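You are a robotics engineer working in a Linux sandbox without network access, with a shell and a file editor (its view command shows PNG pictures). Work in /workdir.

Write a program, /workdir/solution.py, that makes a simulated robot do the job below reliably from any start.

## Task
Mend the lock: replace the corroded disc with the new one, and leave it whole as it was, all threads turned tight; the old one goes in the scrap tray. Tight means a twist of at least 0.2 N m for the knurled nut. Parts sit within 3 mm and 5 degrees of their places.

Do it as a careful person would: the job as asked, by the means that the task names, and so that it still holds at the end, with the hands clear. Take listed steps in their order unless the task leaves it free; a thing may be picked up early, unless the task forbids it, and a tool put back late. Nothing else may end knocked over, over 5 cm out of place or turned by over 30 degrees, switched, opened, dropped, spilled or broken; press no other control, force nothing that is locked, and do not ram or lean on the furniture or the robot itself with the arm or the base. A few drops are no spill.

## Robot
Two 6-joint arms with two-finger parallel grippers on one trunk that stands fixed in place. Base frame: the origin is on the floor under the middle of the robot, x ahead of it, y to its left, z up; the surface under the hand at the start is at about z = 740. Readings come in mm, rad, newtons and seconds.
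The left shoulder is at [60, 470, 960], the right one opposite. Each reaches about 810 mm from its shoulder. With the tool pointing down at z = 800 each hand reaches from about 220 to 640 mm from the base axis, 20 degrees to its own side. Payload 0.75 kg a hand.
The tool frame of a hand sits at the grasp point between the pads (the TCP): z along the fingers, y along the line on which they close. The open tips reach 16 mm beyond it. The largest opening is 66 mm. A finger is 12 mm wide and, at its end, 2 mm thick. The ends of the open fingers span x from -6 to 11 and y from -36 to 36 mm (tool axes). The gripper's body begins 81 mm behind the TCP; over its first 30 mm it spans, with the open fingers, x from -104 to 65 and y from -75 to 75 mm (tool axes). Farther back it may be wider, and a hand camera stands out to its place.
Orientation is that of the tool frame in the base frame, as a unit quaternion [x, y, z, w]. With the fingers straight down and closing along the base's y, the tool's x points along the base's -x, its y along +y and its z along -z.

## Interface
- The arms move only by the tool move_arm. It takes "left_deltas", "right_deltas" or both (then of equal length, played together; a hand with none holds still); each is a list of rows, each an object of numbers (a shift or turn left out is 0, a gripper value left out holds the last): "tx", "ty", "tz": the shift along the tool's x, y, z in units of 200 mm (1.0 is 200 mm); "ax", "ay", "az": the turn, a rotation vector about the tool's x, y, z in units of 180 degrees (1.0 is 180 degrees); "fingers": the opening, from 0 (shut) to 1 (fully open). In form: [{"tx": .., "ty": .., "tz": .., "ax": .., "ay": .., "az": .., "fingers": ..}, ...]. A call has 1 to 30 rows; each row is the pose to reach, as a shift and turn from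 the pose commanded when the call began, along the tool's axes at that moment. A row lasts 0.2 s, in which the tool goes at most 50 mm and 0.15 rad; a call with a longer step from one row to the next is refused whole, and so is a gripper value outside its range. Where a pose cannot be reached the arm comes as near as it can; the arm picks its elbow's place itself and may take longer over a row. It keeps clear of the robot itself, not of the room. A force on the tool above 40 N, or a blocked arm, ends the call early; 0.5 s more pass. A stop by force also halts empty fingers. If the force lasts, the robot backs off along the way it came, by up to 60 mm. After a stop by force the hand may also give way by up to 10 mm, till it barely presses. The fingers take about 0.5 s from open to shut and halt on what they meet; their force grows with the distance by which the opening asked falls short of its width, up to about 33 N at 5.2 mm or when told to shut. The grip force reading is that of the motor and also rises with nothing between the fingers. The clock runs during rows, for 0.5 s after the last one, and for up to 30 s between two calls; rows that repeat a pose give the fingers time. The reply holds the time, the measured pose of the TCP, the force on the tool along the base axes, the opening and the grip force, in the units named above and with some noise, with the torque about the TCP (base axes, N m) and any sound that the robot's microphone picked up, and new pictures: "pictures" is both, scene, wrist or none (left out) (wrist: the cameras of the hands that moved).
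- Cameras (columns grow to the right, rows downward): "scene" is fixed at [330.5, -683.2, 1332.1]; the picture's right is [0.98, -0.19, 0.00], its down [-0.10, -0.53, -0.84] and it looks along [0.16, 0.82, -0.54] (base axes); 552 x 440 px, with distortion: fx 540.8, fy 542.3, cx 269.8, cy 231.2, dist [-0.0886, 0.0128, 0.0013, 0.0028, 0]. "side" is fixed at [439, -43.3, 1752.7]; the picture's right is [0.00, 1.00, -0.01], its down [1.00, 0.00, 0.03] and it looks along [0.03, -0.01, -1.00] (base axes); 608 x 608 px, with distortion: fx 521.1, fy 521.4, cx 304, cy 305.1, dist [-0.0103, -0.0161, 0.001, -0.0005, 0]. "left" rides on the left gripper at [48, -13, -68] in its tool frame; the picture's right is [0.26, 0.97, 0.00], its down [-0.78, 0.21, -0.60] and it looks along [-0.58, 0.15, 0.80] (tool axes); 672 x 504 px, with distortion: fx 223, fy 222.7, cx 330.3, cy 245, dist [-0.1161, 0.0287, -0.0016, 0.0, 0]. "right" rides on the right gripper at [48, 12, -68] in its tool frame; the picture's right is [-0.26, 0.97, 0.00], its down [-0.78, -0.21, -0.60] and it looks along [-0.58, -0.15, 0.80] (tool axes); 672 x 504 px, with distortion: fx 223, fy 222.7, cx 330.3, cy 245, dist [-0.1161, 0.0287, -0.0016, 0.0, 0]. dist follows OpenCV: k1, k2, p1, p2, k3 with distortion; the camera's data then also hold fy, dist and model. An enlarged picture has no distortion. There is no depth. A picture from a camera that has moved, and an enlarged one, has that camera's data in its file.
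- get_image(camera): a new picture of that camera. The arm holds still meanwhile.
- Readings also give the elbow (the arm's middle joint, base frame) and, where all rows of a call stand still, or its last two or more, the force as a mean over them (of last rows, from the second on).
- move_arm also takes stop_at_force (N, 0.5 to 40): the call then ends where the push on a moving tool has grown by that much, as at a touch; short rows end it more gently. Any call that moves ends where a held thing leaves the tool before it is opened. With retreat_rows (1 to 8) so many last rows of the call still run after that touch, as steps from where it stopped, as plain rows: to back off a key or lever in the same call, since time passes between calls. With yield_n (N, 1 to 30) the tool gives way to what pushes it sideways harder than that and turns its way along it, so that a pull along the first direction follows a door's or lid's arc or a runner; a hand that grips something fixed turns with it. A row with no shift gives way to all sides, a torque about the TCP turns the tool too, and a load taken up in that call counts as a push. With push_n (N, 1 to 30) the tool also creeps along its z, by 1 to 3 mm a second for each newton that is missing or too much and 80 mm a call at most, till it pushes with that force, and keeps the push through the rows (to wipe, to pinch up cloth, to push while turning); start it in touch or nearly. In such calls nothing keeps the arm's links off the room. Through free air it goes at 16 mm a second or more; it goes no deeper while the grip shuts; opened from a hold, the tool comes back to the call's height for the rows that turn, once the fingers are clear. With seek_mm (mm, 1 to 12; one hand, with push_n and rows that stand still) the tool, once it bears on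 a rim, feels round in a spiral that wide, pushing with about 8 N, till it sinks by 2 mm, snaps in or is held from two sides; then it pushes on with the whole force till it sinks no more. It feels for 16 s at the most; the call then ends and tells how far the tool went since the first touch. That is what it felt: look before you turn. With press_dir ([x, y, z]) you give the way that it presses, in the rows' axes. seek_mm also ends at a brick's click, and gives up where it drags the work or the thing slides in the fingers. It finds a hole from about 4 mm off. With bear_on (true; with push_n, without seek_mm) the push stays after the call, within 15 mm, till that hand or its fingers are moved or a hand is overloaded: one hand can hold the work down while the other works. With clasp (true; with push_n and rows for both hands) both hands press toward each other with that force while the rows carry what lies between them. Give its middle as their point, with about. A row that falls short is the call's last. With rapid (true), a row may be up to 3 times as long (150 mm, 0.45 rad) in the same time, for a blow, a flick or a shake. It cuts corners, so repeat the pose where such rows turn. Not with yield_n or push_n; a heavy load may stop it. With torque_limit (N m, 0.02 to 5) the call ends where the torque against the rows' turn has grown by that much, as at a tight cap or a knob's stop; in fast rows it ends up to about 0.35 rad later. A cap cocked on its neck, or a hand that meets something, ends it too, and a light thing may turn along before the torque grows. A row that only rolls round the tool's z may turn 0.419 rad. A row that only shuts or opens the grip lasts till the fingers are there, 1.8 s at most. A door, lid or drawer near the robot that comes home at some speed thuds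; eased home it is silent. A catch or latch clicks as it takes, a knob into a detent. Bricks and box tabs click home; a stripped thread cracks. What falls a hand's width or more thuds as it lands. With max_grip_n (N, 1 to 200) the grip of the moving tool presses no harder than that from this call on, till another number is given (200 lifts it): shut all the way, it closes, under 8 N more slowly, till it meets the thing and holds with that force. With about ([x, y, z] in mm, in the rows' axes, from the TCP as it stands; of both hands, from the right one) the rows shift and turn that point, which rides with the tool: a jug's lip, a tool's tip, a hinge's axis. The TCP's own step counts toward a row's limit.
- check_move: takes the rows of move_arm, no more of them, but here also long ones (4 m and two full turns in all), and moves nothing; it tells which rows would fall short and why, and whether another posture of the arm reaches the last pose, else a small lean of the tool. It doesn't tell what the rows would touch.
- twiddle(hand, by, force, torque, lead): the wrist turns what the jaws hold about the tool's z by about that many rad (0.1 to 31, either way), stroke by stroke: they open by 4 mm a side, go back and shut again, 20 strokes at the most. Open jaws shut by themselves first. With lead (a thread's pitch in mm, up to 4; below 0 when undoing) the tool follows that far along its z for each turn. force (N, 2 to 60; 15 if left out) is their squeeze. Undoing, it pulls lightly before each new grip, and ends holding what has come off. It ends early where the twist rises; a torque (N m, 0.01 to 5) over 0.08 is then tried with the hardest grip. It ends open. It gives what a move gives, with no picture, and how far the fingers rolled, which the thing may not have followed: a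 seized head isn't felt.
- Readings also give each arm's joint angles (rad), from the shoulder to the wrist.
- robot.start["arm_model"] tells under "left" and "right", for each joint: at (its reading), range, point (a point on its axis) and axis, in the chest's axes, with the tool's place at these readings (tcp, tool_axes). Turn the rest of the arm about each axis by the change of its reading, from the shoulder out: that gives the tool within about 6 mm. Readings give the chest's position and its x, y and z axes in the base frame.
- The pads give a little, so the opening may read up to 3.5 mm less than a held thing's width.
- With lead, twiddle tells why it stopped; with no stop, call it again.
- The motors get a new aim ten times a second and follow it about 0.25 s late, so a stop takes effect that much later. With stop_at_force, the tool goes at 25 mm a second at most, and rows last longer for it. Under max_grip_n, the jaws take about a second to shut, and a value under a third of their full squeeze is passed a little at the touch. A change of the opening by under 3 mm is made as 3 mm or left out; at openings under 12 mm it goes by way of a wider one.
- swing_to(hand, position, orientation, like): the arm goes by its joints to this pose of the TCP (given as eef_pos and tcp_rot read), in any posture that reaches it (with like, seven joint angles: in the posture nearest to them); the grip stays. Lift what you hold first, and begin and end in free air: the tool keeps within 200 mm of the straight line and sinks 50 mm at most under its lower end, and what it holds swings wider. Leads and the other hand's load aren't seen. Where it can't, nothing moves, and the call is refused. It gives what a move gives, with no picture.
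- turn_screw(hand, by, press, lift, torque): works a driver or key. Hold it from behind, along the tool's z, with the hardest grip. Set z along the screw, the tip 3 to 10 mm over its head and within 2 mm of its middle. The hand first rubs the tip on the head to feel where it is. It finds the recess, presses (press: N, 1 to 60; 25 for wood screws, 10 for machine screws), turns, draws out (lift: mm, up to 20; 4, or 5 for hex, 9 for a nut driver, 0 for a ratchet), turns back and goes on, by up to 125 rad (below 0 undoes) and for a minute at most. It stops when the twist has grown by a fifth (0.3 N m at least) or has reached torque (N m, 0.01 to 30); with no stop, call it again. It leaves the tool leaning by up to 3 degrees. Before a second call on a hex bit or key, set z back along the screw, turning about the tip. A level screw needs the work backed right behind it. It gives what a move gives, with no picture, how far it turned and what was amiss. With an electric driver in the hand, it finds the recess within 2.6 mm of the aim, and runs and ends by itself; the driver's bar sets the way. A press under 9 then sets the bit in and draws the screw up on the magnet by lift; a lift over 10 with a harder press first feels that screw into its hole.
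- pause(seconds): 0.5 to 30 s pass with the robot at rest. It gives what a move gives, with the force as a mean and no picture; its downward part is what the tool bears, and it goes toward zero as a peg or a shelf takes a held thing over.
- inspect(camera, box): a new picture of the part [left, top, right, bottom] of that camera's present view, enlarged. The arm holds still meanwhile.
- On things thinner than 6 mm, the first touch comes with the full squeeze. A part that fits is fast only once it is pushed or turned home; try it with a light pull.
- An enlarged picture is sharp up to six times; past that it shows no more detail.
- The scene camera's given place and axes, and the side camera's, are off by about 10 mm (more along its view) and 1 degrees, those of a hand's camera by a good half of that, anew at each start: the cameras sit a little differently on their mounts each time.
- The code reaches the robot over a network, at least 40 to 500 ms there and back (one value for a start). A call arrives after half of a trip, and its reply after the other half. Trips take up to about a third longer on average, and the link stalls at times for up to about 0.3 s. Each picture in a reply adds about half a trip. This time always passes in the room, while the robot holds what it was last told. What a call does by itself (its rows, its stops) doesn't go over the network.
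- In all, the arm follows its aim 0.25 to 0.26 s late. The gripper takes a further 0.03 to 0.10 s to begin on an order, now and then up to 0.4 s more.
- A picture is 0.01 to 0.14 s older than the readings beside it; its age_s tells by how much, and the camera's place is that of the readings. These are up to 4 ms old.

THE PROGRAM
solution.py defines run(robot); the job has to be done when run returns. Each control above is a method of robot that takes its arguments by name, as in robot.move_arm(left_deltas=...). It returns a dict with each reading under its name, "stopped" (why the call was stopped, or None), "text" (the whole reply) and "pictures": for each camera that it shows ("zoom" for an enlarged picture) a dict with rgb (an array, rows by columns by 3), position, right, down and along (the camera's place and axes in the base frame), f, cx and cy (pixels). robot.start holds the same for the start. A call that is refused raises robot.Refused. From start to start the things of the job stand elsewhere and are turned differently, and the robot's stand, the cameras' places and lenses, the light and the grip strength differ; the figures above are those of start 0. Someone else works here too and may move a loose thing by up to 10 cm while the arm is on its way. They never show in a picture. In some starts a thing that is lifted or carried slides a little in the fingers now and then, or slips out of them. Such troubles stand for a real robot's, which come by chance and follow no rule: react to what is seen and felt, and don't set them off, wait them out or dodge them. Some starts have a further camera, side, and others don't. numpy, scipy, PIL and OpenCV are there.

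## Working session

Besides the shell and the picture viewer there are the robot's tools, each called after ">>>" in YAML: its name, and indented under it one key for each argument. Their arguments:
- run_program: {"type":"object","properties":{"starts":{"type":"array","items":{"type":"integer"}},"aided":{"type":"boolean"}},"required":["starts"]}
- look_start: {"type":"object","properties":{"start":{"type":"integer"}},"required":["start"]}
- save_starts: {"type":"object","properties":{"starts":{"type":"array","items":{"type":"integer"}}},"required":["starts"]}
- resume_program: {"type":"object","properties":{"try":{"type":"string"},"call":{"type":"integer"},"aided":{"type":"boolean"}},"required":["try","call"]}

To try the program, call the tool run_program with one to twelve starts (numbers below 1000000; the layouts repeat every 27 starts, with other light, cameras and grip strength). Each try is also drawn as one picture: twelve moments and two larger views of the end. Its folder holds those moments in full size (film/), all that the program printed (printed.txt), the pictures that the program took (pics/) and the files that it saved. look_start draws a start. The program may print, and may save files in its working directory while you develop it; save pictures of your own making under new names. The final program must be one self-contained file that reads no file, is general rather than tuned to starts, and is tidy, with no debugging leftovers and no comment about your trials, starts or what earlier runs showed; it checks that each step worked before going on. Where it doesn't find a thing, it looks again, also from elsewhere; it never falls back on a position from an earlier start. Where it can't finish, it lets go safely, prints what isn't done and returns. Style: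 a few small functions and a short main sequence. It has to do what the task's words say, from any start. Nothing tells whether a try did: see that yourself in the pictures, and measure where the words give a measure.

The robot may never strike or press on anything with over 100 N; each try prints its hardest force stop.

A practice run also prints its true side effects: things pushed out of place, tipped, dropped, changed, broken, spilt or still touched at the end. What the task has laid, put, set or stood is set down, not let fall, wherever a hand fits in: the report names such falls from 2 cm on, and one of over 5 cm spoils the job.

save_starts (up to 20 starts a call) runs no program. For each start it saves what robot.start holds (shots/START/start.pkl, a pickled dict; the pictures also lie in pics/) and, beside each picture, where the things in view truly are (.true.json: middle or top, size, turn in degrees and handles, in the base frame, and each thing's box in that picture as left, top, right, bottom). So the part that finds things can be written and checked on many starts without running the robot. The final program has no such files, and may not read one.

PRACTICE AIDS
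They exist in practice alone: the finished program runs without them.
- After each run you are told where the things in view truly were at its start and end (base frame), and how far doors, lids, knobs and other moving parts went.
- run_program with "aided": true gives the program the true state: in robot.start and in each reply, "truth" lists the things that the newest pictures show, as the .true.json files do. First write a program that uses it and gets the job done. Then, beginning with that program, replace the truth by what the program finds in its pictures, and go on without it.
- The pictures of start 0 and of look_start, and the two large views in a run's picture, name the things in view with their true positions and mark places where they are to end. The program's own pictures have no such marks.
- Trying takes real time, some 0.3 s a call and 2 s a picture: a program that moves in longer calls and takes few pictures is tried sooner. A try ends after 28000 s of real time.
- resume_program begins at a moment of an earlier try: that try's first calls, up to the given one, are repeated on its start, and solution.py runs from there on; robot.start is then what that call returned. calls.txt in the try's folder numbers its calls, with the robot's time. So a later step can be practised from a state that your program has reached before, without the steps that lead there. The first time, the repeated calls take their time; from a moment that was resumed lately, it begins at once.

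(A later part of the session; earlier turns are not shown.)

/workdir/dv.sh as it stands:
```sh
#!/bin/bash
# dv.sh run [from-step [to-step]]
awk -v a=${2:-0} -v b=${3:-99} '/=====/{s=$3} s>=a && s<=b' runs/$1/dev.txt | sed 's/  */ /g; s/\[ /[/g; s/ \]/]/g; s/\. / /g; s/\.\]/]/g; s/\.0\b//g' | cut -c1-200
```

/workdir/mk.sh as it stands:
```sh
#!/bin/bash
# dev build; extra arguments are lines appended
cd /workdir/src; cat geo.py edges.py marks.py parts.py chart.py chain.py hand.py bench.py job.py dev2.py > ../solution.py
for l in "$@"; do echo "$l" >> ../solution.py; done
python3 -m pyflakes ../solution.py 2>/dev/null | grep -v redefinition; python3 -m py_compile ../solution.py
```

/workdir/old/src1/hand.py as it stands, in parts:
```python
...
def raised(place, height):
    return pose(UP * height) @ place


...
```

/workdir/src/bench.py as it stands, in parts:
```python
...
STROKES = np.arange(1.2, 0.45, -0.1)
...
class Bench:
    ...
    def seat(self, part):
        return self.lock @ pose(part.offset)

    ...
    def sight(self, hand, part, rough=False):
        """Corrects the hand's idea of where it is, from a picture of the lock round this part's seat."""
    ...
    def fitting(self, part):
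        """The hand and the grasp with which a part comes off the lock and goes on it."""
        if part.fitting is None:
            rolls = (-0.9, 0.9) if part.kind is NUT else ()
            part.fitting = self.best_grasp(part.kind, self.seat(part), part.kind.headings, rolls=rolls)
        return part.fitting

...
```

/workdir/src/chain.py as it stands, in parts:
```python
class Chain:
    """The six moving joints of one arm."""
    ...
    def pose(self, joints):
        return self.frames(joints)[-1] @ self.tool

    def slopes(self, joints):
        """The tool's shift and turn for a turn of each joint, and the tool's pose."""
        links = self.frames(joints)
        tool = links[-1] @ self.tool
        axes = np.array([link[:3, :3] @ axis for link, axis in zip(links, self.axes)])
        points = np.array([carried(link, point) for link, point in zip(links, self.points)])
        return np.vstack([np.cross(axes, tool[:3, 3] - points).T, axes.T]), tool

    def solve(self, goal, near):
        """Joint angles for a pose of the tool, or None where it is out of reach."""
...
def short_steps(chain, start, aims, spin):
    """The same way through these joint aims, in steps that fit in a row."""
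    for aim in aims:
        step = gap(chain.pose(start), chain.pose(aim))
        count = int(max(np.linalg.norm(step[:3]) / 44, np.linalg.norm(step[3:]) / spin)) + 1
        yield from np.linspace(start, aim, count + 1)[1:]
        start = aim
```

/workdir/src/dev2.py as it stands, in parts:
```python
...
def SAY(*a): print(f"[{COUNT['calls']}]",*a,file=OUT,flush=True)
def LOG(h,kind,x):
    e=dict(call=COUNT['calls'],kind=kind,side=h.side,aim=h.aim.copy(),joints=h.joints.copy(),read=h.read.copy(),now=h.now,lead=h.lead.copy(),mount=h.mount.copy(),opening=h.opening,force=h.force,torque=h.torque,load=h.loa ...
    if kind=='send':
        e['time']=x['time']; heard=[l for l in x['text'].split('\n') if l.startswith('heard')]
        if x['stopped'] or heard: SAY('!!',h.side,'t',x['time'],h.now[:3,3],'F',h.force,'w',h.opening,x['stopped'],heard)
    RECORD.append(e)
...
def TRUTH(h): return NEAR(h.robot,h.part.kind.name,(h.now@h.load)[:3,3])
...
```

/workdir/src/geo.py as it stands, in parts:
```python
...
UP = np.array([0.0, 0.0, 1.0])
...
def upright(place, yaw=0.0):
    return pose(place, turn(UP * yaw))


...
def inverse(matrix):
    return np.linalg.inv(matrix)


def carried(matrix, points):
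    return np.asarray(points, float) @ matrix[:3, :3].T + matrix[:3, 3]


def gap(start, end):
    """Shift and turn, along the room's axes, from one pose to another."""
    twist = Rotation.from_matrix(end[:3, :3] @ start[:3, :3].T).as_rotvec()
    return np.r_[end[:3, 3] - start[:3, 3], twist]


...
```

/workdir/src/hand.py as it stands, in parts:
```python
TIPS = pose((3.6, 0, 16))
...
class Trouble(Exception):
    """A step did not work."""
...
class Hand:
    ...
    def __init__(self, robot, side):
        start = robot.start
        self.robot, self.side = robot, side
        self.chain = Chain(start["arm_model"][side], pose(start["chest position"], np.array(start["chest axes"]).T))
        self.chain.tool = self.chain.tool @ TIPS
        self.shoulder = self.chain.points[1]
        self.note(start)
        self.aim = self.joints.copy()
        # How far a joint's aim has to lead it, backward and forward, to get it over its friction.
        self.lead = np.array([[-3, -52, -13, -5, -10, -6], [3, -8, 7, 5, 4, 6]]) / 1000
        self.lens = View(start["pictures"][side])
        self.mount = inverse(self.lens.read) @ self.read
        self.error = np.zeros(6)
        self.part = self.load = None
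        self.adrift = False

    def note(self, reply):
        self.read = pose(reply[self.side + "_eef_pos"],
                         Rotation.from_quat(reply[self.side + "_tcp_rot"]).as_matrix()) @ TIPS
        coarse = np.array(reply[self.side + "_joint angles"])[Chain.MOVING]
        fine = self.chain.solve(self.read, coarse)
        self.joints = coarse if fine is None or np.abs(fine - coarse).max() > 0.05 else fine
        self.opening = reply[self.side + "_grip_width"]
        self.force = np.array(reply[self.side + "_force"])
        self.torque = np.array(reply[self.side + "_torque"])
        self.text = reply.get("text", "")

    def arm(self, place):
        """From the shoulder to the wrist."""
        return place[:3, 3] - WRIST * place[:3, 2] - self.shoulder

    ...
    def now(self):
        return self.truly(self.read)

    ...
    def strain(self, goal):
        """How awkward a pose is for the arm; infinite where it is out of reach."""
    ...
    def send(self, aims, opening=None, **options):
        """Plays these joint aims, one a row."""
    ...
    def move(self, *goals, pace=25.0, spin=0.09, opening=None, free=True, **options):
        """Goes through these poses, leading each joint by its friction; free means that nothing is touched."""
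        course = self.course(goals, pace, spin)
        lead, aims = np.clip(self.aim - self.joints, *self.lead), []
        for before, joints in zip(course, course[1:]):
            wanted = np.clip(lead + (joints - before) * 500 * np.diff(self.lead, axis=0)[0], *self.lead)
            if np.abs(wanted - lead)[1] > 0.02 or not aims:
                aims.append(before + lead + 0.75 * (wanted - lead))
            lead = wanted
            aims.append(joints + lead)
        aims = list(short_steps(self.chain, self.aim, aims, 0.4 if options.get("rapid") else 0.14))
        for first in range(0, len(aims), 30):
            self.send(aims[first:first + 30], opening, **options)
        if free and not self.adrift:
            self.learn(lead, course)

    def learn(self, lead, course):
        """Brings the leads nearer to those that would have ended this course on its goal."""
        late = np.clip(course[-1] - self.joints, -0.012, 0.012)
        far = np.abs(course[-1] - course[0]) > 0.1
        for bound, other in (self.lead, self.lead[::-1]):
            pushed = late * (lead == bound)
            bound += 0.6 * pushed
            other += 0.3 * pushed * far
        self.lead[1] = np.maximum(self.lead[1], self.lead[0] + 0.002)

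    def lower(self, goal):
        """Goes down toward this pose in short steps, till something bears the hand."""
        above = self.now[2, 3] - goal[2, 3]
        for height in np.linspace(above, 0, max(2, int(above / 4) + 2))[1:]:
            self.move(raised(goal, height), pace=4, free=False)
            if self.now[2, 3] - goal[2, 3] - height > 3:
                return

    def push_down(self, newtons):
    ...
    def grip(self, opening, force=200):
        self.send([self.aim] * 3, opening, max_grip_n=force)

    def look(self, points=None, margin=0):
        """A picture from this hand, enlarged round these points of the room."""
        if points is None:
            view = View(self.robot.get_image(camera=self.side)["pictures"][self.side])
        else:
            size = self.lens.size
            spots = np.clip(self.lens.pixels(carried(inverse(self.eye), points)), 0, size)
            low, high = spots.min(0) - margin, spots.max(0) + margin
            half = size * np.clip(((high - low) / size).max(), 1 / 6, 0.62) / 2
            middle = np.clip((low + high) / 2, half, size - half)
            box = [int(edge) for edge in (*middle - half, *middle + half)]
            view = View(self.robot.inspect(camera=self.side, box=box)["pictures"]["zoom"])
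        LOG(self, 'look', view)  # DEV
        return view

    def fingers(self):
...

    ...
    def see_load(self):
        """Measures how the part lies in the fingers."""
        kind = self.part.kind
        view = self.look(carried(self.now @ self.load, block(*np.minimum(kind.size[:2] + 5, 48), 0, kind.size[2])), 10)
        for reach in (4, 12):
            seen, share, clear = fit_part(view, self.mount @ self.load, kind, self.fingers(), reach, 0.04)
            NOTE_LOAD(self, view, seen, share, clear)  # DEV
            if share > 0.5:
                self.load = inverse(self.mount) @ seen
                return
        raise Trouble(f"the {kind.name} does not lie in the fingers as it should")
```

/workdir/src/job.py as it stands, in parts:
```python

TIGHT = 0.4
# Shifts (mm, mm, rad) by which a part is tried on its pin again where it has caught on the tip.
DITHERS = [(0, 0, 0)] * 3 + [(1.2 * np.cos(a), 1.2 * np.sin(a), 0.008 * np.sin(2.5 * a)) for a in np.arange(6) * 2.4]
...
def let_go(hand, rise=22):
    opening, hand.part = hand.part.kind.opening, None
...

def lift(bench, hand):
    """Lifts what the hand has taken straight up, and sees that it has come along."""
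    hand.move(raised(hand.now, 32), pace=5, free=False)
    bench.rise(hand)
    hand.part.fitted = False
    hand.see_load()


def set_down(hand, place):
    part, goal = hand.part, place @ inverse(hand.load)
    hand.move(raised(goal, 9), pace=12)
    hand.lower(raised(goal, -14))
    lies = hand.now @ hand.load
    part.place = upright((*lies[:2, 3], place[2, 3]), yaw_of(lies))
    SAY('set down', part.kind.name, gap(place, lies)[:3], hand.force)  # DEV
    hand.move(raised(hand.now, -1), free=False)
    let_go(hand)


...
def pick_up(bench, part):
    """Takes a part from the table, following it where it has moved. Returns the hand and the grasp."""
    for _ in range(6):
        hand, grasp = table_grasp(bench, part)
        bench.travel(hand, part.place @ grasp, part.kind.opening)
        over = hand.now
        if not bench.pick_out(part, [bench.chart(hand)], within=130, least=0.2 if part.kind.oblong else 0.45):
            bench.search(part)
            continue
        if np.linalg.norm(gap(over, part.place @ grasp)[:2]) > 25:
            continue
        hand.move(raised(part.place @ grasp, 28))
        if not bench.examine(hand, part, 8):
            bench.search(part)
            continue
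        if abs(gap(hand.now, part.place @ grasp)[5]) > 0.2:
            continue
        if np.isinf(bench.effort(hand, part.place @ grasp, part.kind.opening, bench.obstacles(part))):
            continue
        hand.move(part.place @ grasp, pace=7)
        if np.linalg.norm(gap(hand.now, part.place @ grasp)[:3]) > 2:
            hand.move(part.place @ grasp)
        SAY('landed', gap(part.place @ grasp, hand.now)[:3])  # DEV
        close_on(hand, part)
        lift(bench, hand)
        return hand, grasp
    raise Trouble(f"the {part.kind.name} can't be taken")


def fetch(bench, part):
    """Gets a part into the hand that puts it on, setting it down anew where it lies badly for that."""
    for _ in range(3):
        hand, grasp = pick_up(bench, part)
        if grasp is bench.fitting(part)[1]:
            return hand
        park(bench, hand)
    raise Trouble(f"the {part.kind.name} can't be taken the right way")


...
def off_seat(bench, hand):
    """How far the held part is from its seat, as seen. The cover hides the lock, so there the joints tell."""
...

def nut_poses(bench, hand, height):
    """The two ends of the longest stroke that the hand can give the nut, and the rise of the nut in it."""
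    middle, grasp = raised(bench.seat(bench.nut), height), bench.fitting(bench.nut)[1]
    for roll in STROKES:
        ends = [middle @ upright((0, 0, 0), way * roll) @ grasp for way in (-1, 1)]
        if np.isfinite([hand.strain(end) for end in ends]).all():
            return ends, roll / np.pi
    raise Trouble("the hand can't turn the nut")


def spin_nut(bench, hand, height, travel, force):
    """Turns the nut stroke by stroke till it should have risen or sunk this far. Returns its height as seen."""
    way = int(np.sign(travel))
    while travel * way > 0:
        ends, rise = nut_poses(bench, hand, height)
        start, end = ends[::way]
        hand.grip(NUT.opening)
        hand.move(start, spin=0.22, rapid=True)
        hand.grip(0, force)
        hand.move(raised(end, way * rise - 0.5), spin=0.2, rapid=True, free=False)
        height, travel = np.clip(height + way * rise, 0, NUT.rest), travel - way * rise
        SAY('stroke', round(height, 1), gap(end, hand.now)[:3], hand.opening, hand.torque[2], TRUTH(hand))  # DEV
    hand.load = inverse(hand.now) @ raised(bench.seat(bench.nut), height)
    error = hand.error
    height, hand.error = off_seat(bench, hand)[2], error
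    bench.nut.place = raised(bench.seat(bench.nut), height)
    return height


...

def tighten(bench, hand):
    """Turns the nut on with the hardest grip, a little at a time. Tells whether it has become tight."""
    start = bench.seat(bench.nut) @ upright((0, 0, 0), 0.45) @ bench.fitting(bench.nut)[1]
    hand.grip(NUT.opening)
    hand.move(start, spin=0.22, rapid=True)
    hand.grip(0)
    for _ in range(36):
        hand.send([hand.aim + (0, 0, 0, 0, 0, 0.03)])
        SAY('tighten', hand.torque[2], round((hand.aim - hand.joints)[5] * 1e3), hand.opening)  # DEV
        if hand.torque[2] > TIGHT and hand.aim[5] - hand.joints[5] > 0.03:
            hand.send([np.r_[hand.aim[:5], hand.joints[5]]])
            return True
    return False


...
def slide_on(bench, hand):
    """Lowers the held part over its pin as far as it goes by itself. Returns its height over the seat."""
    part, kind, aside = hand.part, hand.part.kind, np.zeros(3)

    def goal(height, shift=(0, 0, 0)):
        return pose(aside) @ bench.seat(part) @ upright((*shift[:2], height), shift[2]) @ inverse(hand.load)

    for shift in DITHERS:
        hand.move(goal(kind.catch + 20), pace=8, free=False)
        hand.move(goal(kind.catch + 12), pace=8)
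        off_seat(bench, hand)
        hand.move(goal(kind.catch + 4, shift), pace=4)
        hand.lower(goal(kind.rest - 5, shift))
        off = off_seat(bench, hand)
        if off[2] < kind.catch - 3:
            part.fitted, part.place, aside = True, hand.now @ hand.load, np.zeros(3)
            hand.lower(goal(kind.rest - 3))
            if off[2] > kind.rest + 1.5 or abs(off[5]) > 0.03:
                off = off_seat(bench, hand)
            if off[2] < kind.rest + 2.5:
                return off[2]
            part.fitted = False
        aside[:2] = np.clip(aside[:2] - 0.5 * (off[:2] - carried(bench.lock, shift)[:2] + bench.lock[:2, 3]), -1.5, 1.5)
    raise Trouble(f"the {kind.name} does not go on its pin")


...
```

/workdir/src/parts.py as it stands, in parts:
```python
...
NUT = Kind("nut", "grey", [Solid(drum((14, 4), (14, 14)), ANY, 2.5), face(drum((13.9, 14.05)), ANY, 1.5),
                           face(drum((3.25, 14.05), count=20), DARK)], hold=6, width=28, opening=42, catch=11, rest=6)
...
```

```bash
cd /workdir; mkdir -p old/src2; cp src/{hand,job,bench}.py old/src2/; python3 - <<'EOF'
import re
def sub(f,a,b):
    s=open(f).read(); assert s.count(a)==1,(f,a,s.count(a)); open(f,'w').write(s.replace(a,b))
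H='src/hand.py'; J='src/job.py'
sub(H,"[[-3, -52, -13, -5, -10, -6], [3, -8, 7, 5, 4, 6]]","[[-2.5, -48, -13, -3, -8, -4], [2.5, -8, 4, 3, 3, 4]]")
sub(H,"""        self.mount = inverse(self.lens.read) @ self.read
""","""        self.mount = self.read_mount = inverse(self.lens.read) @ self.read
""")
sub(H,"""        self.read = pose(reply[self.side + "_eef_pos"],
                         Rotation.from_quat(reply[self.side + "_tcp_rot"]).as_matrix()) @ TIPS
        coarse = np.array(reply[self.side + "_joint angles"])[Chain.MOVING]
        fine = self.chain.solve(self.read, coarse)
        self.joints = coarse if fine is None or np.abs(fine - coarse).max() > 0.05 else fine
""","""        axes = Rotation.from_quat(reply[self.side + "_tcp_rot"]).as_matrix()
        self.note_pose(pose(reply[self.side + "_eef_pos"], axes) @ TIPS,
                       np.array(reply[self.side + "_joint angles"])[Chain.MOVING])
""")
sub(H,"""    def arm(self, place):""","""    def note_pose(self, read, coarse):
        fine = self.chain.solve(read, coarse)
        self.read, self.joints = read, coarse if fine is None or np.abs(fine - coarse).max() > 0.05 else fine

    def arm(self, place):""")
sub(H,"""        aims = list(short_steps(self.chain, self.aim, aims, 0.4 if options.get("rapid") else 0.14))
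""","""        aims = list(short_steps(self.chain, self.aim, aims + aims[-1:] * 2 * free, 0.4 if options.get("rapid") else 0.14))
""")
sub(H,"""            pushed = late * (lead == bound)
            bound += 0.6 * pushed
            other += 0.3 * pushed * far
""","""            pushed = late * (lead == bound) * (0.1, 0.5, 0.3, 0, 0.2, 0)
            bound += pushed
            other += 0.5 * pushed * far
""")
sub(H,'''        """Goes down toward this pose in short steps, till something bears the hand."""
        above = self.now[2, 3] - goal[2, 3]
        for height in np.linspace(above, 0, max(2, int(above / 4) + 2))[1:]:
            self.move(raised(goal, height), pace=4, free=False)
            if self.now[2, 3] - goal[2, 3] - height > 3:
                return
''','''        """Goes on straight down in short steps, to the height of this pose or till something bears the hand."""
        free = self.force[2]
        for _ in range(int((self.now[2, 3] - goal[2, 3]) / 2.5) + 4):
            above = self.now[2, 3] - goal[2, 3]
            if above < 0.7 or self.force[2] > free + 3.5:
                return
            step = np.linalg.solve(self.chain.slopes(self.joints)[0], np.r_[-UP * np.clip(above, 1.5, 3), 0, 0, 0])
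            self.send([self.aim + step] * 3)
''')
sub(H,"""        LOG(self, 'look', view)  # DEV
""","""        self.note_pose(view.read @ self.read_mount, self.joints)
        LOG(self, 'look', view)  # DEV
""")
sub(H,'''"""Measures how the part lies in the fingers."""''','''"""Measures how the part lies in the fingers; tells whether it shows there as it should."""''')
sub(H,"""                self.load = inverse(self.mount) @ seen
                return
        raise Trouble(f"the {kind.name} does not lie in the fingers as it should")""","""                self.load = inverse(self.mount) @ seen
                return True
        return False""")
sub(J,"""    hand.move(raised(goal, 9), pace=12)
    hand.lower(raised(goal, -14))""","""    hand.move(raised(goal, 7), pace=12)
    hand.lower(raised(goal, -14))""")
sub(J,"""    hand.move(raised(hand.now, -1), free=False)
    let_go(hand)""","""    let_go(hand)""")
sub(J,"""        hand.move(part.place @ grasp, pace=7)
        if np.linalg.norm(gap(hand.now, part.place @ grasp)[:3]) > 2:
            hand.move(part.place @ grasp)
""","""        hand.move(raised(part.place @ grasp, 1), pace=7)
        hand.lower(part.place @ grasp)
""")
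sub(J,"""    for _ in range(3):
        hand.move(goal, pace=7)
        bench.sight(hand, part)
        if np.linalg.norm(gap(hand.now, goal)[:3]) < 2.2:
            break
""","""    for attempt in range(3):
        if attempt:
            hand.move(raised(goal, 24), pace=8, free=False)
        hand.move(raised(goal, 1), pace=7)
        bench.sight(hand, part)
        if np.linalg.norm(gap(hand.now, goal)[:2]) < 2.2 and hand.now[2, 3] > goal[2, 3] - 3:
            break
    hand.lower(goal)
""")
sub(J,"""    hand.see_load()
    off = gap(bench.seat(hand.part)""","""    if not hand.see_load():
        raise Trouble(f"the {hand.part.kind.name} does not lie in the fingers as it should")
    off = gap(bench.seat(hand.part)""")
s=open(J).read()
a=s.index("def nut_poses"); b=s.index("def tighten")
s=s[:a]+'''def nut_pose(bench, height, roll):
    return bench.seat(bench.nut) @ upright(UP * height, roll) @ bench.fitting(bench.nut)[1]


def stroke(hand, start, end, force):
    """Takes a new hold of the nut and turns it."""
    hand.grip(NUT.opening)
    hand.move(start, spin=0.22, rapid=True)
    hand.grip(0, force)
    hand.move(end, spin=0.2, rapid=True, free=False)


def spin_nut(bench, hand, height, travel, force):
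    """Turns the nut till it should have risen or sunk this far; the hand ends as it first took it."""
    way, aside = np.sign(travel), np.zeros(3)
    rolls = [roll for roll in STROKES if np.isfinite([hand.strain(nut_pose(bench, 0, k * roll)) for k in (-1, 1)]).all()]
    if not rolls:
        raise Trouble("the hand can't turn the nut")
    rise = rolls[0] / np.pi * PITCH
    for left in np.arange(abs(travel) / rise)[::-1]:
        start = nut_pose(bench, height, -way * rolls[0])
        height = np.clip(height + way * rise, 0, NUT.rest)
        end = pose(aside) @ nut_pose(bench, height, way * rolls[0])
        stroke(hand, start, raised(end, -0.7), force)
        aside = np.clip(aside + 0.5 * gap(end, hand.now)[:3], -4, 4)
        SAY('stroke', round(height, 1), gap(end, hand.now)[:3], aside, hand.opening, hand.torque[2], TRUTH(hand))  # DEV
    stroke(hand, nut_pose(bench, height, -way * 0.5), nut_pose(bench, height - 0.7, 0), force)
    bench.nut.place = raised(bench.seat(bench.nut), height)
    hand.load = inverse(hand.now) @ bench.nut.place
    return off_seat(bench, hand)[2]


def unscrew(bench, hand):
    """Undoes the nut till it comes along with the hand."""
    height = max(gap(bench.seat(bench.nut), bench.nut.place)[2] - 1.5, 0)
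    for _ in range(5):
        height = np.clip(spin_nut(bench, hand, height, max(NUT.rest - height - 0.3, 0.6), 200), 0, NUT.rest)
        easy, held = hand.aim, hand.now
        hand.move(raised(held, 11), pace=4, free=False)
        SAY('trial lift', gap(held, hand.now)[:3], hand.force)  # DEV
        if hand.force[2] > -9:
            return
        hand.send(np.linspace(hand.aim, easy, 4)[1:])
    raise Trouble("the nut does not come off")


'''+s[b:]
open(J,'w').write(s)
sub(J,"start = bench.seat(bench.nut) @ upright((0, 0, 0), 0.45) @ bench.fitting(bench.nut)[1]\n    hand.grip(NUT.opening)\n    hand.move(start, spin","hand.grip(NUT.opening)\n    hand.move(nut_pose(bench, 0, 0.45), spin")
sub(J,"TIGHT = 0.4\n","TIGHT, PITCH = 0.4, 1.0\n")
sub(J,"""        hand.move(goal(kind.catch + 20), pace=8, free=False)
        hand.move(goal(kind.catch + 12), pace=8)
        off_seat(bench, hand)
        hand.move(goal(kind.catch + 4, shift), pace=4)
        hand.lower(goal(kind.rest - 5, shift))
        off = off_seat(bench, hand)
        if off[2] < kind.catch - 3:
            part.fitted, part.place, aside = True, hand.now @ hand.load, np.zeros(3)
            hand.lower(goal(kind.rest - 3))
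            if off[2] > kind.rest + 1.5 or abs(off[5]) > 0.03:
                off = off_seat(bench, hand)
            if off[2] < kind.rest + 2.5:
                return off[2]
            part.fitted = False
        aside[:2] = np.clip(aside[:2] - 0.5 * (off[:2] - carried(bench.lock, shift)[:2] + bench.lock[:2, 3]), -1.5, 1.5)
""","""        hand.move(goal(kind.catch + 26), pace=8, free=False)
        hand.move(goal(kind.catch + 16), pace=8)
        off_seat(bench, hand)
        hand.move(goal(kind.catch + 3, shift), pace=4)
        SAY('hover', gap(goal(kind.catch + 3, shift), hand.now)[:3], hand.force)  # DEV
        hand.lower(goal(kind.rest - 5))
        off = off_seat(bench, hand)
        if off[2] < kind.rest + 2.5:
            part.fitted, part.place = True, hand.now @ hand.load
            return off[2]
        aside[:2] = np.clip(aside[:2] - 0.4 * (off[:2] - carried(bench.lock, shift)[:2] + bench.lock[:2, 3]), -1.5, 1.5)
""")
EOF
./mk.sh; grep -n "def lift" -A7 src/job.py
```

```text
23:def lift(bench, hand):
24-    """Lifts what the hand has taken straight up, and sees that it has come along."""
25-    hand.move(raised(hand.now, 32), pace=5, free=False)
26-    bench.rise(hand)
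27-    hand.part.fitted = False
28-    hand.see_load()
29-
30-
```

>>> run_program:
  starts: [200,201,202,203,204,205,206,207]
  aided: true

```text
start 200: the program ran to its end; ended at 583 s after 268 calls; force stops 0; side effects: lk disc1 is still touched; picture: runs/027_start200/film.png
truly, at the start (base frame, mm): disc middle [421.0, -192.0, 746.0], turned -147.0 degrees; lock cover middle [467.0, 22.0, 781.0], turned -90.0 degrees; knurled nut middle [467.0, -52.0, 797.0], turned -90.0 degrees; lock knob middle [467.0, 95.0, 799.0], turned -90.0 degrees; lock knob middle [467.0, 49.0, 799.0], turned -90.0 degrees; lock knob middle [467.0, 3.0, 799.0], turned -90.0 degrees; scrap top [427.0, 288.0, 744.0], turned -104.0 degrees; scrap tray middle [427.0, 288.0, 751.0], turned -104.0 degrees; leaflet middle [699.0, 138.0, 873.0], turned -106.0 degrees
truly, at the end (base frame, mm): disc middle [467.0, 95.0, 779.0], turned -90.0 degrees; disc middle [422.0, -186.0, 847.0], turned -146.0 degrees; disc middle [467.0, 3.0, 779.0], turned -90.0 degrees; lock cover middle [275.0, -26.0, 749.0], turned -91.0 degrees; knurled nut middle [528.0, -168.0, 747.0], turned 89.0 degrees; lock knob middle [359.0, 94.0, 748.0], turned -92.0 degrees; lock knob middle [359.0, 11.0, 748.0], turned -90.0 degrees; lock knob middle [358.0, -61.0, 748.0], turned -109.0 degrees; corroded disc middle [432.0, 285.0, 750.0], turned -92.0 degrees; scrap top [427.0, 288.0, 744.0], turned -104.0 degrees; scrap tray middle [427.0, 288.0, 751.0], turned -104.0 degrees; leaflet middle [699.0, 138.0, 873.0], turned -106.0 degrees
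Gave up: there is no room for the new disc. Not done: put on the new disc; put on the cover; screw the nut tight; press on knob 1; press on knob 2; press on knob 3.
Not done: take the hands away (there is no room for the new disc).

start 201: the program ran to its end; ended at 1160 s after 627 calls; force stops 0; side effects: none; picture: runs/027_start201/film.png
truly, at the start (base frame, mm): disc middle [564.0, -82.0, 746.0], turned 159.0 degrees; lock cover middle [467.0, 22.0, 781.0], turned -90.0 degrees; knurled nut middle [467.0, -52.0, 797.0], turned -90.0 degrees; lock knob middle [467.0, 95.0, 799.0], turned -90.0 degrees; lock knob middle [467.0, 49.0, 799.0], turned -90.0 degrees; lock knob middle [467.0, 3.0, 799.0], turned -90.0 degrees; scrap top [374.0, 270.0, 744.0], turned -74.0 degrees; scrap tray middle [374.0, 270.0, 751.0], turned -74.0 degrees
truly, at the end (base frame, mm): disc middle [467.0, 95.0, 779.0], turned -90.0 degrees; disc middle [467.0, 49.0, 779.0], turned -90.0 degrees; disc middle [467.0, 3.0, 779.0], turned -90.0 degrees; lock cover middle [273.0, -26.0, 749.0], turned -90.0 degrees; knurled nut middle [395.0, -159.0, 747.0], turned 115.0 degrees; lock knob middle [356.0, 95.0, 748.0], turned -108.0 degrees; lock knob middle [356.0, 11.0, 748.0], turned -108.0 degrees; lock knob middle [360.0, -64.0, 748.0], turned -92.0 degrees; corroded disc middle [379.0, 267.0, 750.0], turned -90.0 degrees; scrap top [372.0, 268.0, 744.0], turned -74.0 degrees; scrap tray middle [372.0, 268.0, 751.0], turned -74.0 degrees
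Gave up: the new disc does not sit right. Not done: put on the new disc; put on the cover; screw the nut tight; press on knob 1; press on knob 2; press on knob 3.

start 202: the program ran to its end; ended at 581 s after 270 calls; force stops 0; side effects: lk disc1 is still touched; picture: runs/027_start202/film.png
truly, at the start (base frame, mm): disc middle [289.0, -123.0, 746.0], turned 163.0 degrees; lock cover middle [467.0, 23.0, 781.0], turned -90.0 degrees; knurled nut middle [467.0, -51.0, 797.0], turned -90.0 degrees; lock knob middle [467.0, 95.0, 799.0], turned -90.0 degrees; lock knob middle [467.0, 49.0, 799.0], turned -90.0 degrees; lock knob middle [467.0, 3.0, 799.0], turned -90.0 degrees; scrap top [508.0, 336.0, 744.0], turned -91.0 degrees; scrap tray middle [508.0, 336.0, 751.0], turned -91.0 degrees
truly, at the end (base frame, mm): disc middle [467.0, 95.0, 779.0], turned -90.0 degrees; disc middle [289.0, -119.0, 848.0], turned 165.0 degrees; disc middle [467.0, 3.0, 779.0], turned -90.0 degrees; lock cover middle [274.0, 56.0, 749.0], turned -91.0 degrees; knurled nut middle [372.0, -138.0, 747.0], turned 116.0 degrees; lock knob middle [358.0, 102.0, 748.0], turned -91.0 degrees; lock knob middle [357.0, 17.0, 748.0], turned -89.0 degrees; lock knob middle [363.0, -67.0, 748.0], turned -93.0 degrees; corroded disc middle [514.0, 334.0, 750.0], turned -83.0 degrees; scrap top [508.0, 336.0, 744.0], turned -91.0 degrees; scrap tray middle [508.0, 336.0, 751.0], turned -91.0 degrees
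Gave up: there is no room for the new disc. Not done: put on the new disc; put on the cover; screw the nut tight; press on knob 1; press on knob 2; press on knob 3.
Not done: take the hands away (there is no room for the new disc).

start 203: the program ran to its end; ended at 595 s after 280 calls; force stops 0; side effects: lk disc1 is still touched; picture: runs/027_start203/film.png
truly, at the start (base frame, mm): disc middle [422.0, -163.0, 746.0], turned 141.0 degrees; lock cover middle [467.0, 22.0, 781.0], turned -90.0 degrees; knurled nut middle [467.0, -52.0, 797.0], turned -90.0 degrees; lock knob middle [467.0, 95.0, 799.0], turned -90.0 degrees; lock knob middle [467.0, 49.0, 799.0], turned -90.0 degrees; lock knob middle [467.0, 3.0, 799.0], turned -90.0 degrees; scrap top [532.0, 271.0, 744.0], turned -114.0 degrees; scrap tray middle [532.0, 271.0, 751.0], turned -114.0 degrees
truly, at the end (base frame, mm): disc middle [467.0, 95.0, 779.0], turned -90.0 degrees; disc middle [425.0, -165.0, 853.0], turned 142.0 degrees; disc middle [467.0, 3.0, 779.0], turned -90.0 degrees; lock cover middle [276.0, -12.0, 749.0], turned -90.0 degrees; knurled nut middle [529.0, -167.0, 747.0], turned -128.0 degrees; lock knob middle [360.0, 98.0, 748.0], turned -89.0 degrees; lock knob middle [360.0, 25.0, 748.0], turned -109.0 degrees; lock knob middle [361.0, -61.0, 748.0], turned -108.0 degrees; corroded disc middle [533.0, 272.0, 750.0], turned -86.0 degrees; scrap top [532.0, 272.0, 744.0], turned -114.0 degrees; scrap tray middle [532.0, 272.0, 751.0], turned -114.0 degrees
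Gave up: there is no room for the new disc. Not done: put on the new disc; put on the cover; screw the nut tight; press on knob 1; press on knob 2; press on knob 3.
Not done: take the hands away (there is no room for the new disc).

start 204: the program ran to its end; ended at 587 s after 267 calls; force stops 0; side effects: lk disc1 is still touched; picture: runs/027_start204/film.png
truly, at the start (base frame, mm): disc middle [545.0, -141.0, 746.0], turned 14.0 degrees; lock cover middle [467.0, 23.0, 781.0], turned -90.0 degrees; knurled nut middle [467.0, -51.0, 797.0], turned -90.0 degrees; lock knob middle [467.0, 95.0, 799.0], turned -90.0 degrees; lock knob middle [467.0, 49.0, 799.0], turned -90.0 degrees; lock knob middle [467.0, 3.0, 799.0], turned -90.0 degrees; scrap top [440.0, 270.0, 744.0], turned -52.0 degrees; scrap tray middle [440.0, 270.0, 751.0], turned -52.0 degrees
truly, at the end (base frame, mm): disc middle [467.0, 95.0, 779.0], turned -90.0 degrees; disc middle [546.0, -140.0, 847.0], turned 22.0 degrees; disc middle [467.0, 3.0, 779.0], turned -90.0 degrees; lock cover middle [276.0, -24.0, 749.0], turned -92.0 degrees; knurled nut middle [371.0, -142.0, 747.0], turned 116.0 degrees; lock knob middle [360.0, 97.0, 748.0], turned -90.0 degrees; lock knob middle [359.0, 14.0, 748.0], turned -90.0 degrees; lock knob middle [360.0, -59.0, 748.0], turned -109.0 degrees; corroded disc middle [442.0, 270.0, 750.0], turned -94.0 degrees; scrap top [440.0, 270.0, 744.0], turned -52.0 degrees; leaflet middle [733.0, -2.0, 873.0], turned -74.0 degrees; scrap tray middle [440.0, 270.0, 751.0], turned -52.0 degrees
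Gave up: there is no room for the new disc. Not done: put on the new disc; put on the cover; screw the nut tight; press on knob 1; press on knob 2; press on knob 3.
Not done: take the hands away (there is no room for the new disc).

start 205: the program ran to its end; ended at 400 s after 187 calls; force stops 0; side effects: none; picture: runs/027_start205/film.png
truly, at the start (base frame, mm): disc middle [557.0, 17.0, 746.0], turned -46.0 degrees; lock cover middle [467.0, 23.0, 781.0], turned -90.0 degrees; knurled nut middle [467.0, -51.0, 797.0], turned -90.0 degrees; lock knob middle [467.0, 95.0, 799.0], turned -90.0 degrees; lock knob middle [467.0, 49.0, 799.0], turned -90.0 degrees; lock knob middle [467.0, 3.0, 799.0], turned -90.0 degrees; scrap top [409.0, 278.0, 744.0], turned -85.0 degrees; scrap tray middle [409.0, 278.0, 751.0], turned -85.0 degrees; leaflet middle [741.0, -53.0, 873.0], turned -104.0 degrees
truly, at the end (base frame, mm): disc middle [557.0, 17.0, 746.0], turned -46.0 degrees; lock cover middle [468.0, 23.0, 781.0], turned -90.0 degrees; knurled nut middle [467.0, -51.0, 803.0], turned 155.0 degrees; lock knob middle [356.0, 93.0, 748.0], turned -108.0 degrees; lock knob middle [357.0, 11.0, 748.0], turned -109.0 degrees; lock knob middle [343.0, -63.0, 748.0], turned -109.0 degrees; scrap top [409.0, 278.0, 744.0], turned -85.0 degrees; scrap tray middle [409.0, 278.0, 751.0], turned -85.0 degrees
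Gave up: the lock does not look as it should. Not done: take off the nut; take off the cover; find the corroded disc; lay the corroded disc in the tray; put on the new disc; put on the cover; screw the nut tight; press on knob 1; press on knob 2; press on knob 3.

start 206: the program ran to its end; ended at 589 s after 277 calls; force stops 0; side effects: lk disc1 is still touched; picture: runs/027_start206/film.png
truly, at the start (base frame, mm): disc middle [463.0, -232.0, 746.0], turned -166.0 degrees; lock cover middle [467.0, 22.0, 781.0], turned -90.0 degrees; knurled nut middle [467.0, -52.0, 797.0], turned -90.0 degrees; lock knob middle [467.0, 95.0, 799.0], turned -90.0 degrees; lock knob middle [467.0, 49.0, 799.0], turned -90.0 degrees; lock knob middle [467.0, 3.0, 799.0], turned -90.0 degrees; scrap top [426.0, 271.0, 744.0], turned -116.0 degrees; scrap tray middle [426.0, 271.0, 751.0], turned -116.0 degrees; leaflet middle [730.0, 78.0, 873.0], turned -104.0 degrees
truly, at the end (base frame, mm): disc middle [467.0, 95.0, 779.0], turned -90.0 degrees; disc middle [465.0, -229.0, 846.0], turned -167.0 degrees; disc middle [467.0, 3.0, 779.0], turned -90.0 degrees; lock cover middle [276.0, 30.0, 749.0], turned -94.0 degrees; knurled nut middle [541.0, -158.0, 747.0], turned 97.0 degrees; lock knob middle [363.0, 92.0, 748.0], turned -91.0 degrees; lock knob middle [361.0, 9.0, 748.0], turned -90.0 degrees; lock knob middle [359.0, -72.0, 748.0], turned -108.0 degrees; corroded disc middle [434.0, 263.0, 750.0], turned -99.0 degrees; scrap top [433.0, 273.0, 744.0], turned -116.0 degrees; scrap tray middle [433.0, 273.0, 751.0], turned -116.0 degrees; leaflet middle [730.0, 78.0, 873.0], turned -104.0 degrees
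Gave up: there is no room for the new disc. Not done: put on the new disc; put on the cover; screw the nut tight; press on knob 1; press on knob 2; press on knob 3.
Not done: take the hands away (there is no room for the new disc).

start 207: the program ran to its end; ended at 601 s after 267 calls; force stops 0; side effects: lk disc1 is still touched; picture: runs/027_start207/film.png
truly, at the start (base frame, mm): disc middle [514.0, -132.0, 746.0], turned -151.0 degrees; lock cover middle [467.0, 22.0, 781.0], turned -90.0 degrees; knurled nut middle [467.0, -52.0, 797.0], turned -90.0 degrees; lock knob middle [467.0, 95.0, 799.0], turned -90.0 degrees; lock knob middle [467.0, 49.0, 799.0], turned -90.0 degrees; lock knob middle [467.0, 3.0, 799.0], turned -90.0 degrees; scrap top [422.0, 298.0, 744.0], turned -89.0 degrees; scrap tray middle [422.0, 298.0, 751.0], turned -89.0 degrees
truly, at the end (base frame, mm): disc middle [467.0, 95.0, 779.0], turned -90.0 degrees; disc middle [512.0, -132.0, 849.0], turned -153.0 degrees; lock cover middle [275.0, -22.0, 749.0], turned -90.0 degrees; knurled nut middle [371.0, -146.0, 747.0], turned 116.0 degrees; lock knob middle [358.0, 96.0, 748.0], turned -89.0 degrees; lock knob middle [359.0, 12.0, 748.0], turned -89.0 degrees; lock knob middle [359.0, -59.0, 748.0], turned -108.0 degrees; corroded disc middle [425.0, 298.0, 750.0], turned -89.0 degrees; scrap top [422.0, 298.0, 744.0], turned -89.0 degrees; scrap tray middle [422.0, 298.0, 751.0], turned -89.0 degrees; leaflet middle [712.0, 63.0, 873.0], turned -83.0 degrees
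Gave up: there is no room for the new disc. Not done: put on the new disc; put on the cover; screw the nut tight; press on knob 1; press on knob 2; press on knob 3.
Not done: take the hands away (there is no room for the new disc).
```

```bash
cd /workdir; ./dv.sh 027_start201 5 9 | grep -v stroke | head -120
```

```text
[90] ===== 5 take off the nut t 157.5 real 183
[90] grasp nut right 0.7 49 0.15
[93] sight r 12 0.59 [0.8 1.3 -0.9] [-1.6 -2 -0.3]
[95] sight r 0 0.84 [-1.4 -0.6 0.8] [0.8 -0.5 0]
[96] examine nut 0.85 1 [-0.7 -0.3 0.9] [0.2 1.4 0] at [467.5 -50.1 789.4] -1.2 T[467 -52 797] z790 y-90 t0
[98] sight r 0 0.87 [-0.6 -0.4 -0] [0.1 -0 -0]
[99] landed [1.6 2 0.5]
[165] sight r 0 0.72 [0.1 -0.1 0.9] [-0.3 0.4 0.3]
[166] load nut 0.95 1 [0.2 0.7 0.5] [0.5 1.3 -0] w 25.9
[166] off seat [-0.4 -0.2 6.8] [0.4 1.7 0.3] [1.6 2.9 -1] T[467 -51 803] z796 y169 t0
[167] trial lift [-0.6 -0.3 0.9] [5.6 5.8 -18.9]
[181] sight r 0 0.72 [-0.1 0.5 0.1] [-0.1 0.2 -0]
[182] load nut 0.97 1 [0.2 0.9 1.6] [-0.2 1.6 -0] w 25.1
[182] off seat [-0.1 -0.1 7.5] [-0.4 1.8 0.1] [5.9 7 2.3] T[467 -51 803] z796 y114 t1
[183] trial lift [-0.5 0.6 3.4] [2.3 3.2 -5.4]
[185] load nut 1 1 [-0 -0.1 0.1] [-0.2 -0.1 0] w 25.1
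[185] park nut 1.6 [396 -156 738.5] -1
[188] load nut 0.84 1 [-0.3 -0.2 0.3] [-0.1 0.2 0] w 25.1
[191] set down nut [-0.2 -0.4 2.4] [-1.4 -0.6 7.9]
[194] ===== 6 take off the cover t 438.7 real 504
[194] grasp cover left 2.5 -91 0.4
[198] sight l 12 0.88 [1.8 -1.3 2.5] [-0.2 -2.6 0.6]
[200] sight l 0 0.88 [1.1 0.2 0.3] [0.3 0.2 0.2]
[201] examine cover 0.99 1 [0.1 0.1 0.1] [-0.1 -0.3 0] at [469.8 24.4 770.6] -1.1 T[467 23 781] z772 y-90 t0
[203] sight l 0 0.89 [0.6 -0.3 -0.3] [0.1 0.3 0.2]
[204] landed [1.3 0.6 -1]
[208] load cover 0.93 1 [-0 -1 -0.5] [-0.1 0 0] w 53.2
[208] park cover 2.7 [276 -24 738.5] -1
[212] load cover 0.87 1 [0 0 -0] [0 0 0] w 53.2
[217] set down cover [-0.5 -1.6 0.5] [-2.1 4 6.1]
[220] ===== 7 find the corroded disc t 486.5 real 556
[220] grasp disc left 0.5 -31 0.2
[223] sight l 12 0.88 [-3.2 1.6 -2.6] [-0.1 1 -1.6]
[224] greens [-0.2 0.3 -0.2]
[224] ===== 8 lay the corroded disc in the tray t None real 564
[226] sight l 12 0.82 [-0.5 0.1 -0.4] [-0.2 -0.5 0]
[228] sight l 0 0.75 [-0.1 -0.2 -0.3] [0.4 -0.5 0.5]
[229] examine corroded disc 0.92 0.57 [0 0.1 0] [0.2 -0.3 0.4] at [470.2 50.4 771.5] -0.8 T[467 49 779] z773 y-90 t0
[231] sight l 0 0.73 [0.4 -0 0.1] [-0.3 -0.1 -0]
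[231] landed [-0.8 1.1 -1.2]
[235] load corroded disc 0.77 0.75 [1.5 -0.7 0.1] [-0.2 -0.4 -5.1] w 27
[237] pick out scrap tray 0.88 [380 270] was [384 274]
[238] load corroded disc 0.79 0.74 [-0 -0 -0] [-0 0 -0] w 27
[242] set down corroded disc [1.4 -0.6 1.1] [-0.7 0.8 9.2]
[247] pick out corroded disc 0.87 [382 268] was [381.4 269.4]
[247] ===== 9 put on the new disc t None real 615
[247] grasp new disc left 0.8 -31 0.25
[247] grasp new disc right 3 30 0.3
[250] pick out new disc 0.86 [562 -82] was [560 -82]
[252] examine new disc 0.86 0.73 [1.8 1.2 1.1] [-1.7 1.6 -112.1] at [563.8 -80.8 739.6] -112.1 T[564 -82 746] z740 y159 t0
[252] grasp new disc right 2.7 38 0.35
[255] pick out new disc 0.86 [562 -82] was [563.8 -80.8]
[257] examine new disc 0.87 0.75 [1.8 0.9 1.5] [0.4 2 -0] at [563.8 -81.1 740] -112.2 T[564 -82 746] z740 y159 t0
[261] landed [1.7 2 0.7]
[265] load new disc 0.81 0.72 [2.5 2.1 0.8] [0.3 1.3 -1.1] w 27.8
[265] park new disc 5.5 [288 132 738.5] -61
[269] load new disc 0.73 0.73 [0 -0.1 0.1] [-0 -0.2 -0.4] w 27.5
[274] set down new disc [0.6 3.4 3.5] [-2.7 -8.2 7.6]
[281] pick out new disc 0.78 [288 134] was [288.6 135.4]
[283] examine new disc 0 1 [7.9 -4.8 6] [0 -0 0] at [295.9 129.2 744.5] -61.2 T[377 155 746] z740 y-151 t0
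[286] pick out new disc 0.66 [384 156] was [288 134]
[288] pick out new disc 0.74 [378 160] was [384 156]
[290] examine new disc 0.91 0.75 [-2.1 -3.1 -0.7] [-0.8 0.1 -2.8] at [375.9 156.9 737.8] -64 T[377 155 746] z740 y-151 t0
[291] landed [0.5 -0.7 0.7]
[295] load new disc 0.81 0.65 [-0.1 -1.2 -0.2] [-0.9 0.3 0] w 27.8
[297] sight l 12 0.83 [0.1 -0.7 0.4] [0.7 1.4 -0.3]
[300] sight l 0 0.75 [-0.5 0.6 0.2] [-0.3 -0.8 0]
[301] load new disc 0.82 0.75 [-0 0 -0] [0 -0 -0.2] w 27.8
[301] off seat [-1.3 0.8 42.9] [-0.1 -0.9 -0.2] [3.6 -3.9 0.2] T[466 49 821] z815 y-90 t1
[302] hover [-1.2 0.8 -1.8] [-4.7 5 0.1]
[314] sight l 0 0.67 [-0.6 0.5 -0] [-0.7 -0.5 -0.4]
[315] load new disc 0.8 0.58 [-0.5 0.4 0] [1.1 0.2 -18] w 27
[315] off seat [-0.3 -0.6 0.6] [-0.1 -0.2 -18.6] [-2.6 4.3 8.7] T[467 48 779] z773 y-97 t0
[319] sight l 0 0.76 [0.8 -0.1 -1.3] [0.6 -0.6 0.3]
[320] examine new disc 0.94 0.41 [0.4 -0.3 -0.4] [0 -0.8 24] at [470.6 50 771.1] 4.2 T[467 48 779] z773 y-97 t0
[320] CHECK new disc True [0.4 -0.3 -0.4] 5.4 False
[320] TROUBLE the new disc does not sit right
[325] sight l 12 0.83 [-0.4 0.6 1.4] [-0.8 0.4 -0.3]
[327] sight l 0 0.76 [0.2 -0.5 -1.1] [0.7 -0.4 0.3]
[328] examine new disc 0.94 0.34 [0.5 -0.2 -0.3] [0.5 -0.7 -50.2] at [470.7 50.1 771.2] -46 T[467 48 779] z773 y-97 t0
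[330] sight l 0 0.77 [0.4 0.3 0.4] [-0.4 0.1 -0.2]
[331] landed [-0.6 1.4 -1.9]
[335] load new disc 0.83 0.74 [0.1 0 0.2] [0 -0.7 37.4] w 26.7
[335] park new disc 2.1 [576 180 738.5] -1
[338] load new disc 0.81 0.7 [-0 0 0.1] [0.1 -0 0.2] w 26.7
[341] set down new disc [-0.6 2.3 0.9] [-4.6 2.5 6.1]
[347] pick out new disc 0.76 [576 182] was [575.4 182.3]
[349] examine new disc 0.89 0.75 [-0.8 0.4 -0.1] [-0.2 -0.8 0] at [575.2 182.4 738.4] -1.2 T[574 182 746] z740 y-89 t0
[350] landed [-1.5 -0 0]
[354] load new disc 0.83 0.71 [0.6 -0.3 -0.2] [-0.2 -0.6 -0.8] w 27.8
[356] sight l 12 0.77 [-0.2 -0.9 0.5] [0.6 1.2 0.2]
[359] sight l 0 0.75 [-0 0.1 -0.3] [-0 -0.3 0.1]
[360] load new disc 0.83 0.73 [-0 0 0] [0 -0 -0.2] w 27.8
[360] off seat [-0.7 0.1 42.3] [0.2 -0.3 -0.1] [1.6 -2.2 2.5] T[466 49 821] z815 y-90 t1
[361] hover [-1.3 0.6 -2.3] [-3.5 2.3 0.6]
[363] sight l 0 0.72 [-0.2 0.4 0.3] [-0 -0.1 0.1]
[364] load new disc 0.8 0.73 [0 0 0] [-0.2 -0.2 -0.1] w 27.5
[364] off seat [-1.8 0.9 27.2] [-0 -0.1 -0.1] [-2.9 2.2 5] T[465 50 806] z800 y-90 t0
[367] sight l 0 0.82 [0.2 -0.5 0.1] [0.2 0.8 -0.1]
[368] load new disc 0.81 0.73 [-0 0 0] [-0 0 -0.1] w 27.5
[368] off seat [1.1 -1.5 44.2] [0.1 0.7 -0.3] [1.5 -1.4 0.8] T[468 47 823] z817 y-91 t0
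[369] hover [0.3 -0.6 1.5] [1.3 -1.4 1.4]
[381] sight l 0 0.68 [-0.3 0.8 -0.9] [0.4 -0.6 0.1]
[382] load new disc 0.81 0.6 [-0.2 0.2 0] [1.8 2 -17.2] w 26.7
[382] off seat [-0.4 -0.3 -0.3] [2 0.9 -17.4] [-1.3 2.4 8.3] T[467 48 779] z773 y-96 t1
[386] sight l 0 0.8 [0.4 -0.1 0.1] [-0.7 -0.7 0.2]
[387] examine new disc 0.95 0.35 [0.3 -0.2 -0.3] [0.1 -0.5 35.2] at [470.5 50.1 771.2] 16.6 T[467 48 779] z773 y-96 t0
[387] CHECK new disc True [0.3 -0.2 -0.3] 17.8 False
[387] TROUBLE the new disc does not sit right
[391] sight l 12 0.83 [-0.6 0.4 0.6] [-0.7 0.3 -0.6]
[393] sight l 0 0.77 [0.5 -0.5 -0.3] [0.3 -0.2 0.3]
[394] examine new disc 0.95 0.41 [0.2 -0.2 -0.1] [-0 -0.5 -19] at [470.4 50.1 771.4] -2.4 T[467 48 779] z773 y-96 t0
[396] sight l 0 0.84 [0.5 0.2 -0.3] [0.3 -0.2 0.4]
[397] landed [-0.5 0.2 -0.4]
[401] load new disc 0.81 0.74 [0.4 -0.1 -0.1] [-0.1 -0.5 -4.3] w 26.7
[401] park new disc 2.1 [576 180 738.5] -1
[404] load new disc 0.8 0.71 [0 0 0] [0 -0.1 0.1] w 26.7
[408] set down new disc [-0.6 1.3 -0] [-3.9 2 5.9]
[414] pick out new disc 0.77 [576 182] was [575.4 181.3]
[416] examine new disc 0.89 0.75 [-1 -0.9 -0.3] [0.1 -0.6 -0.2] at [575 181.1 738.2] -1 T[573 181 746] z740 y-90 t0
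```

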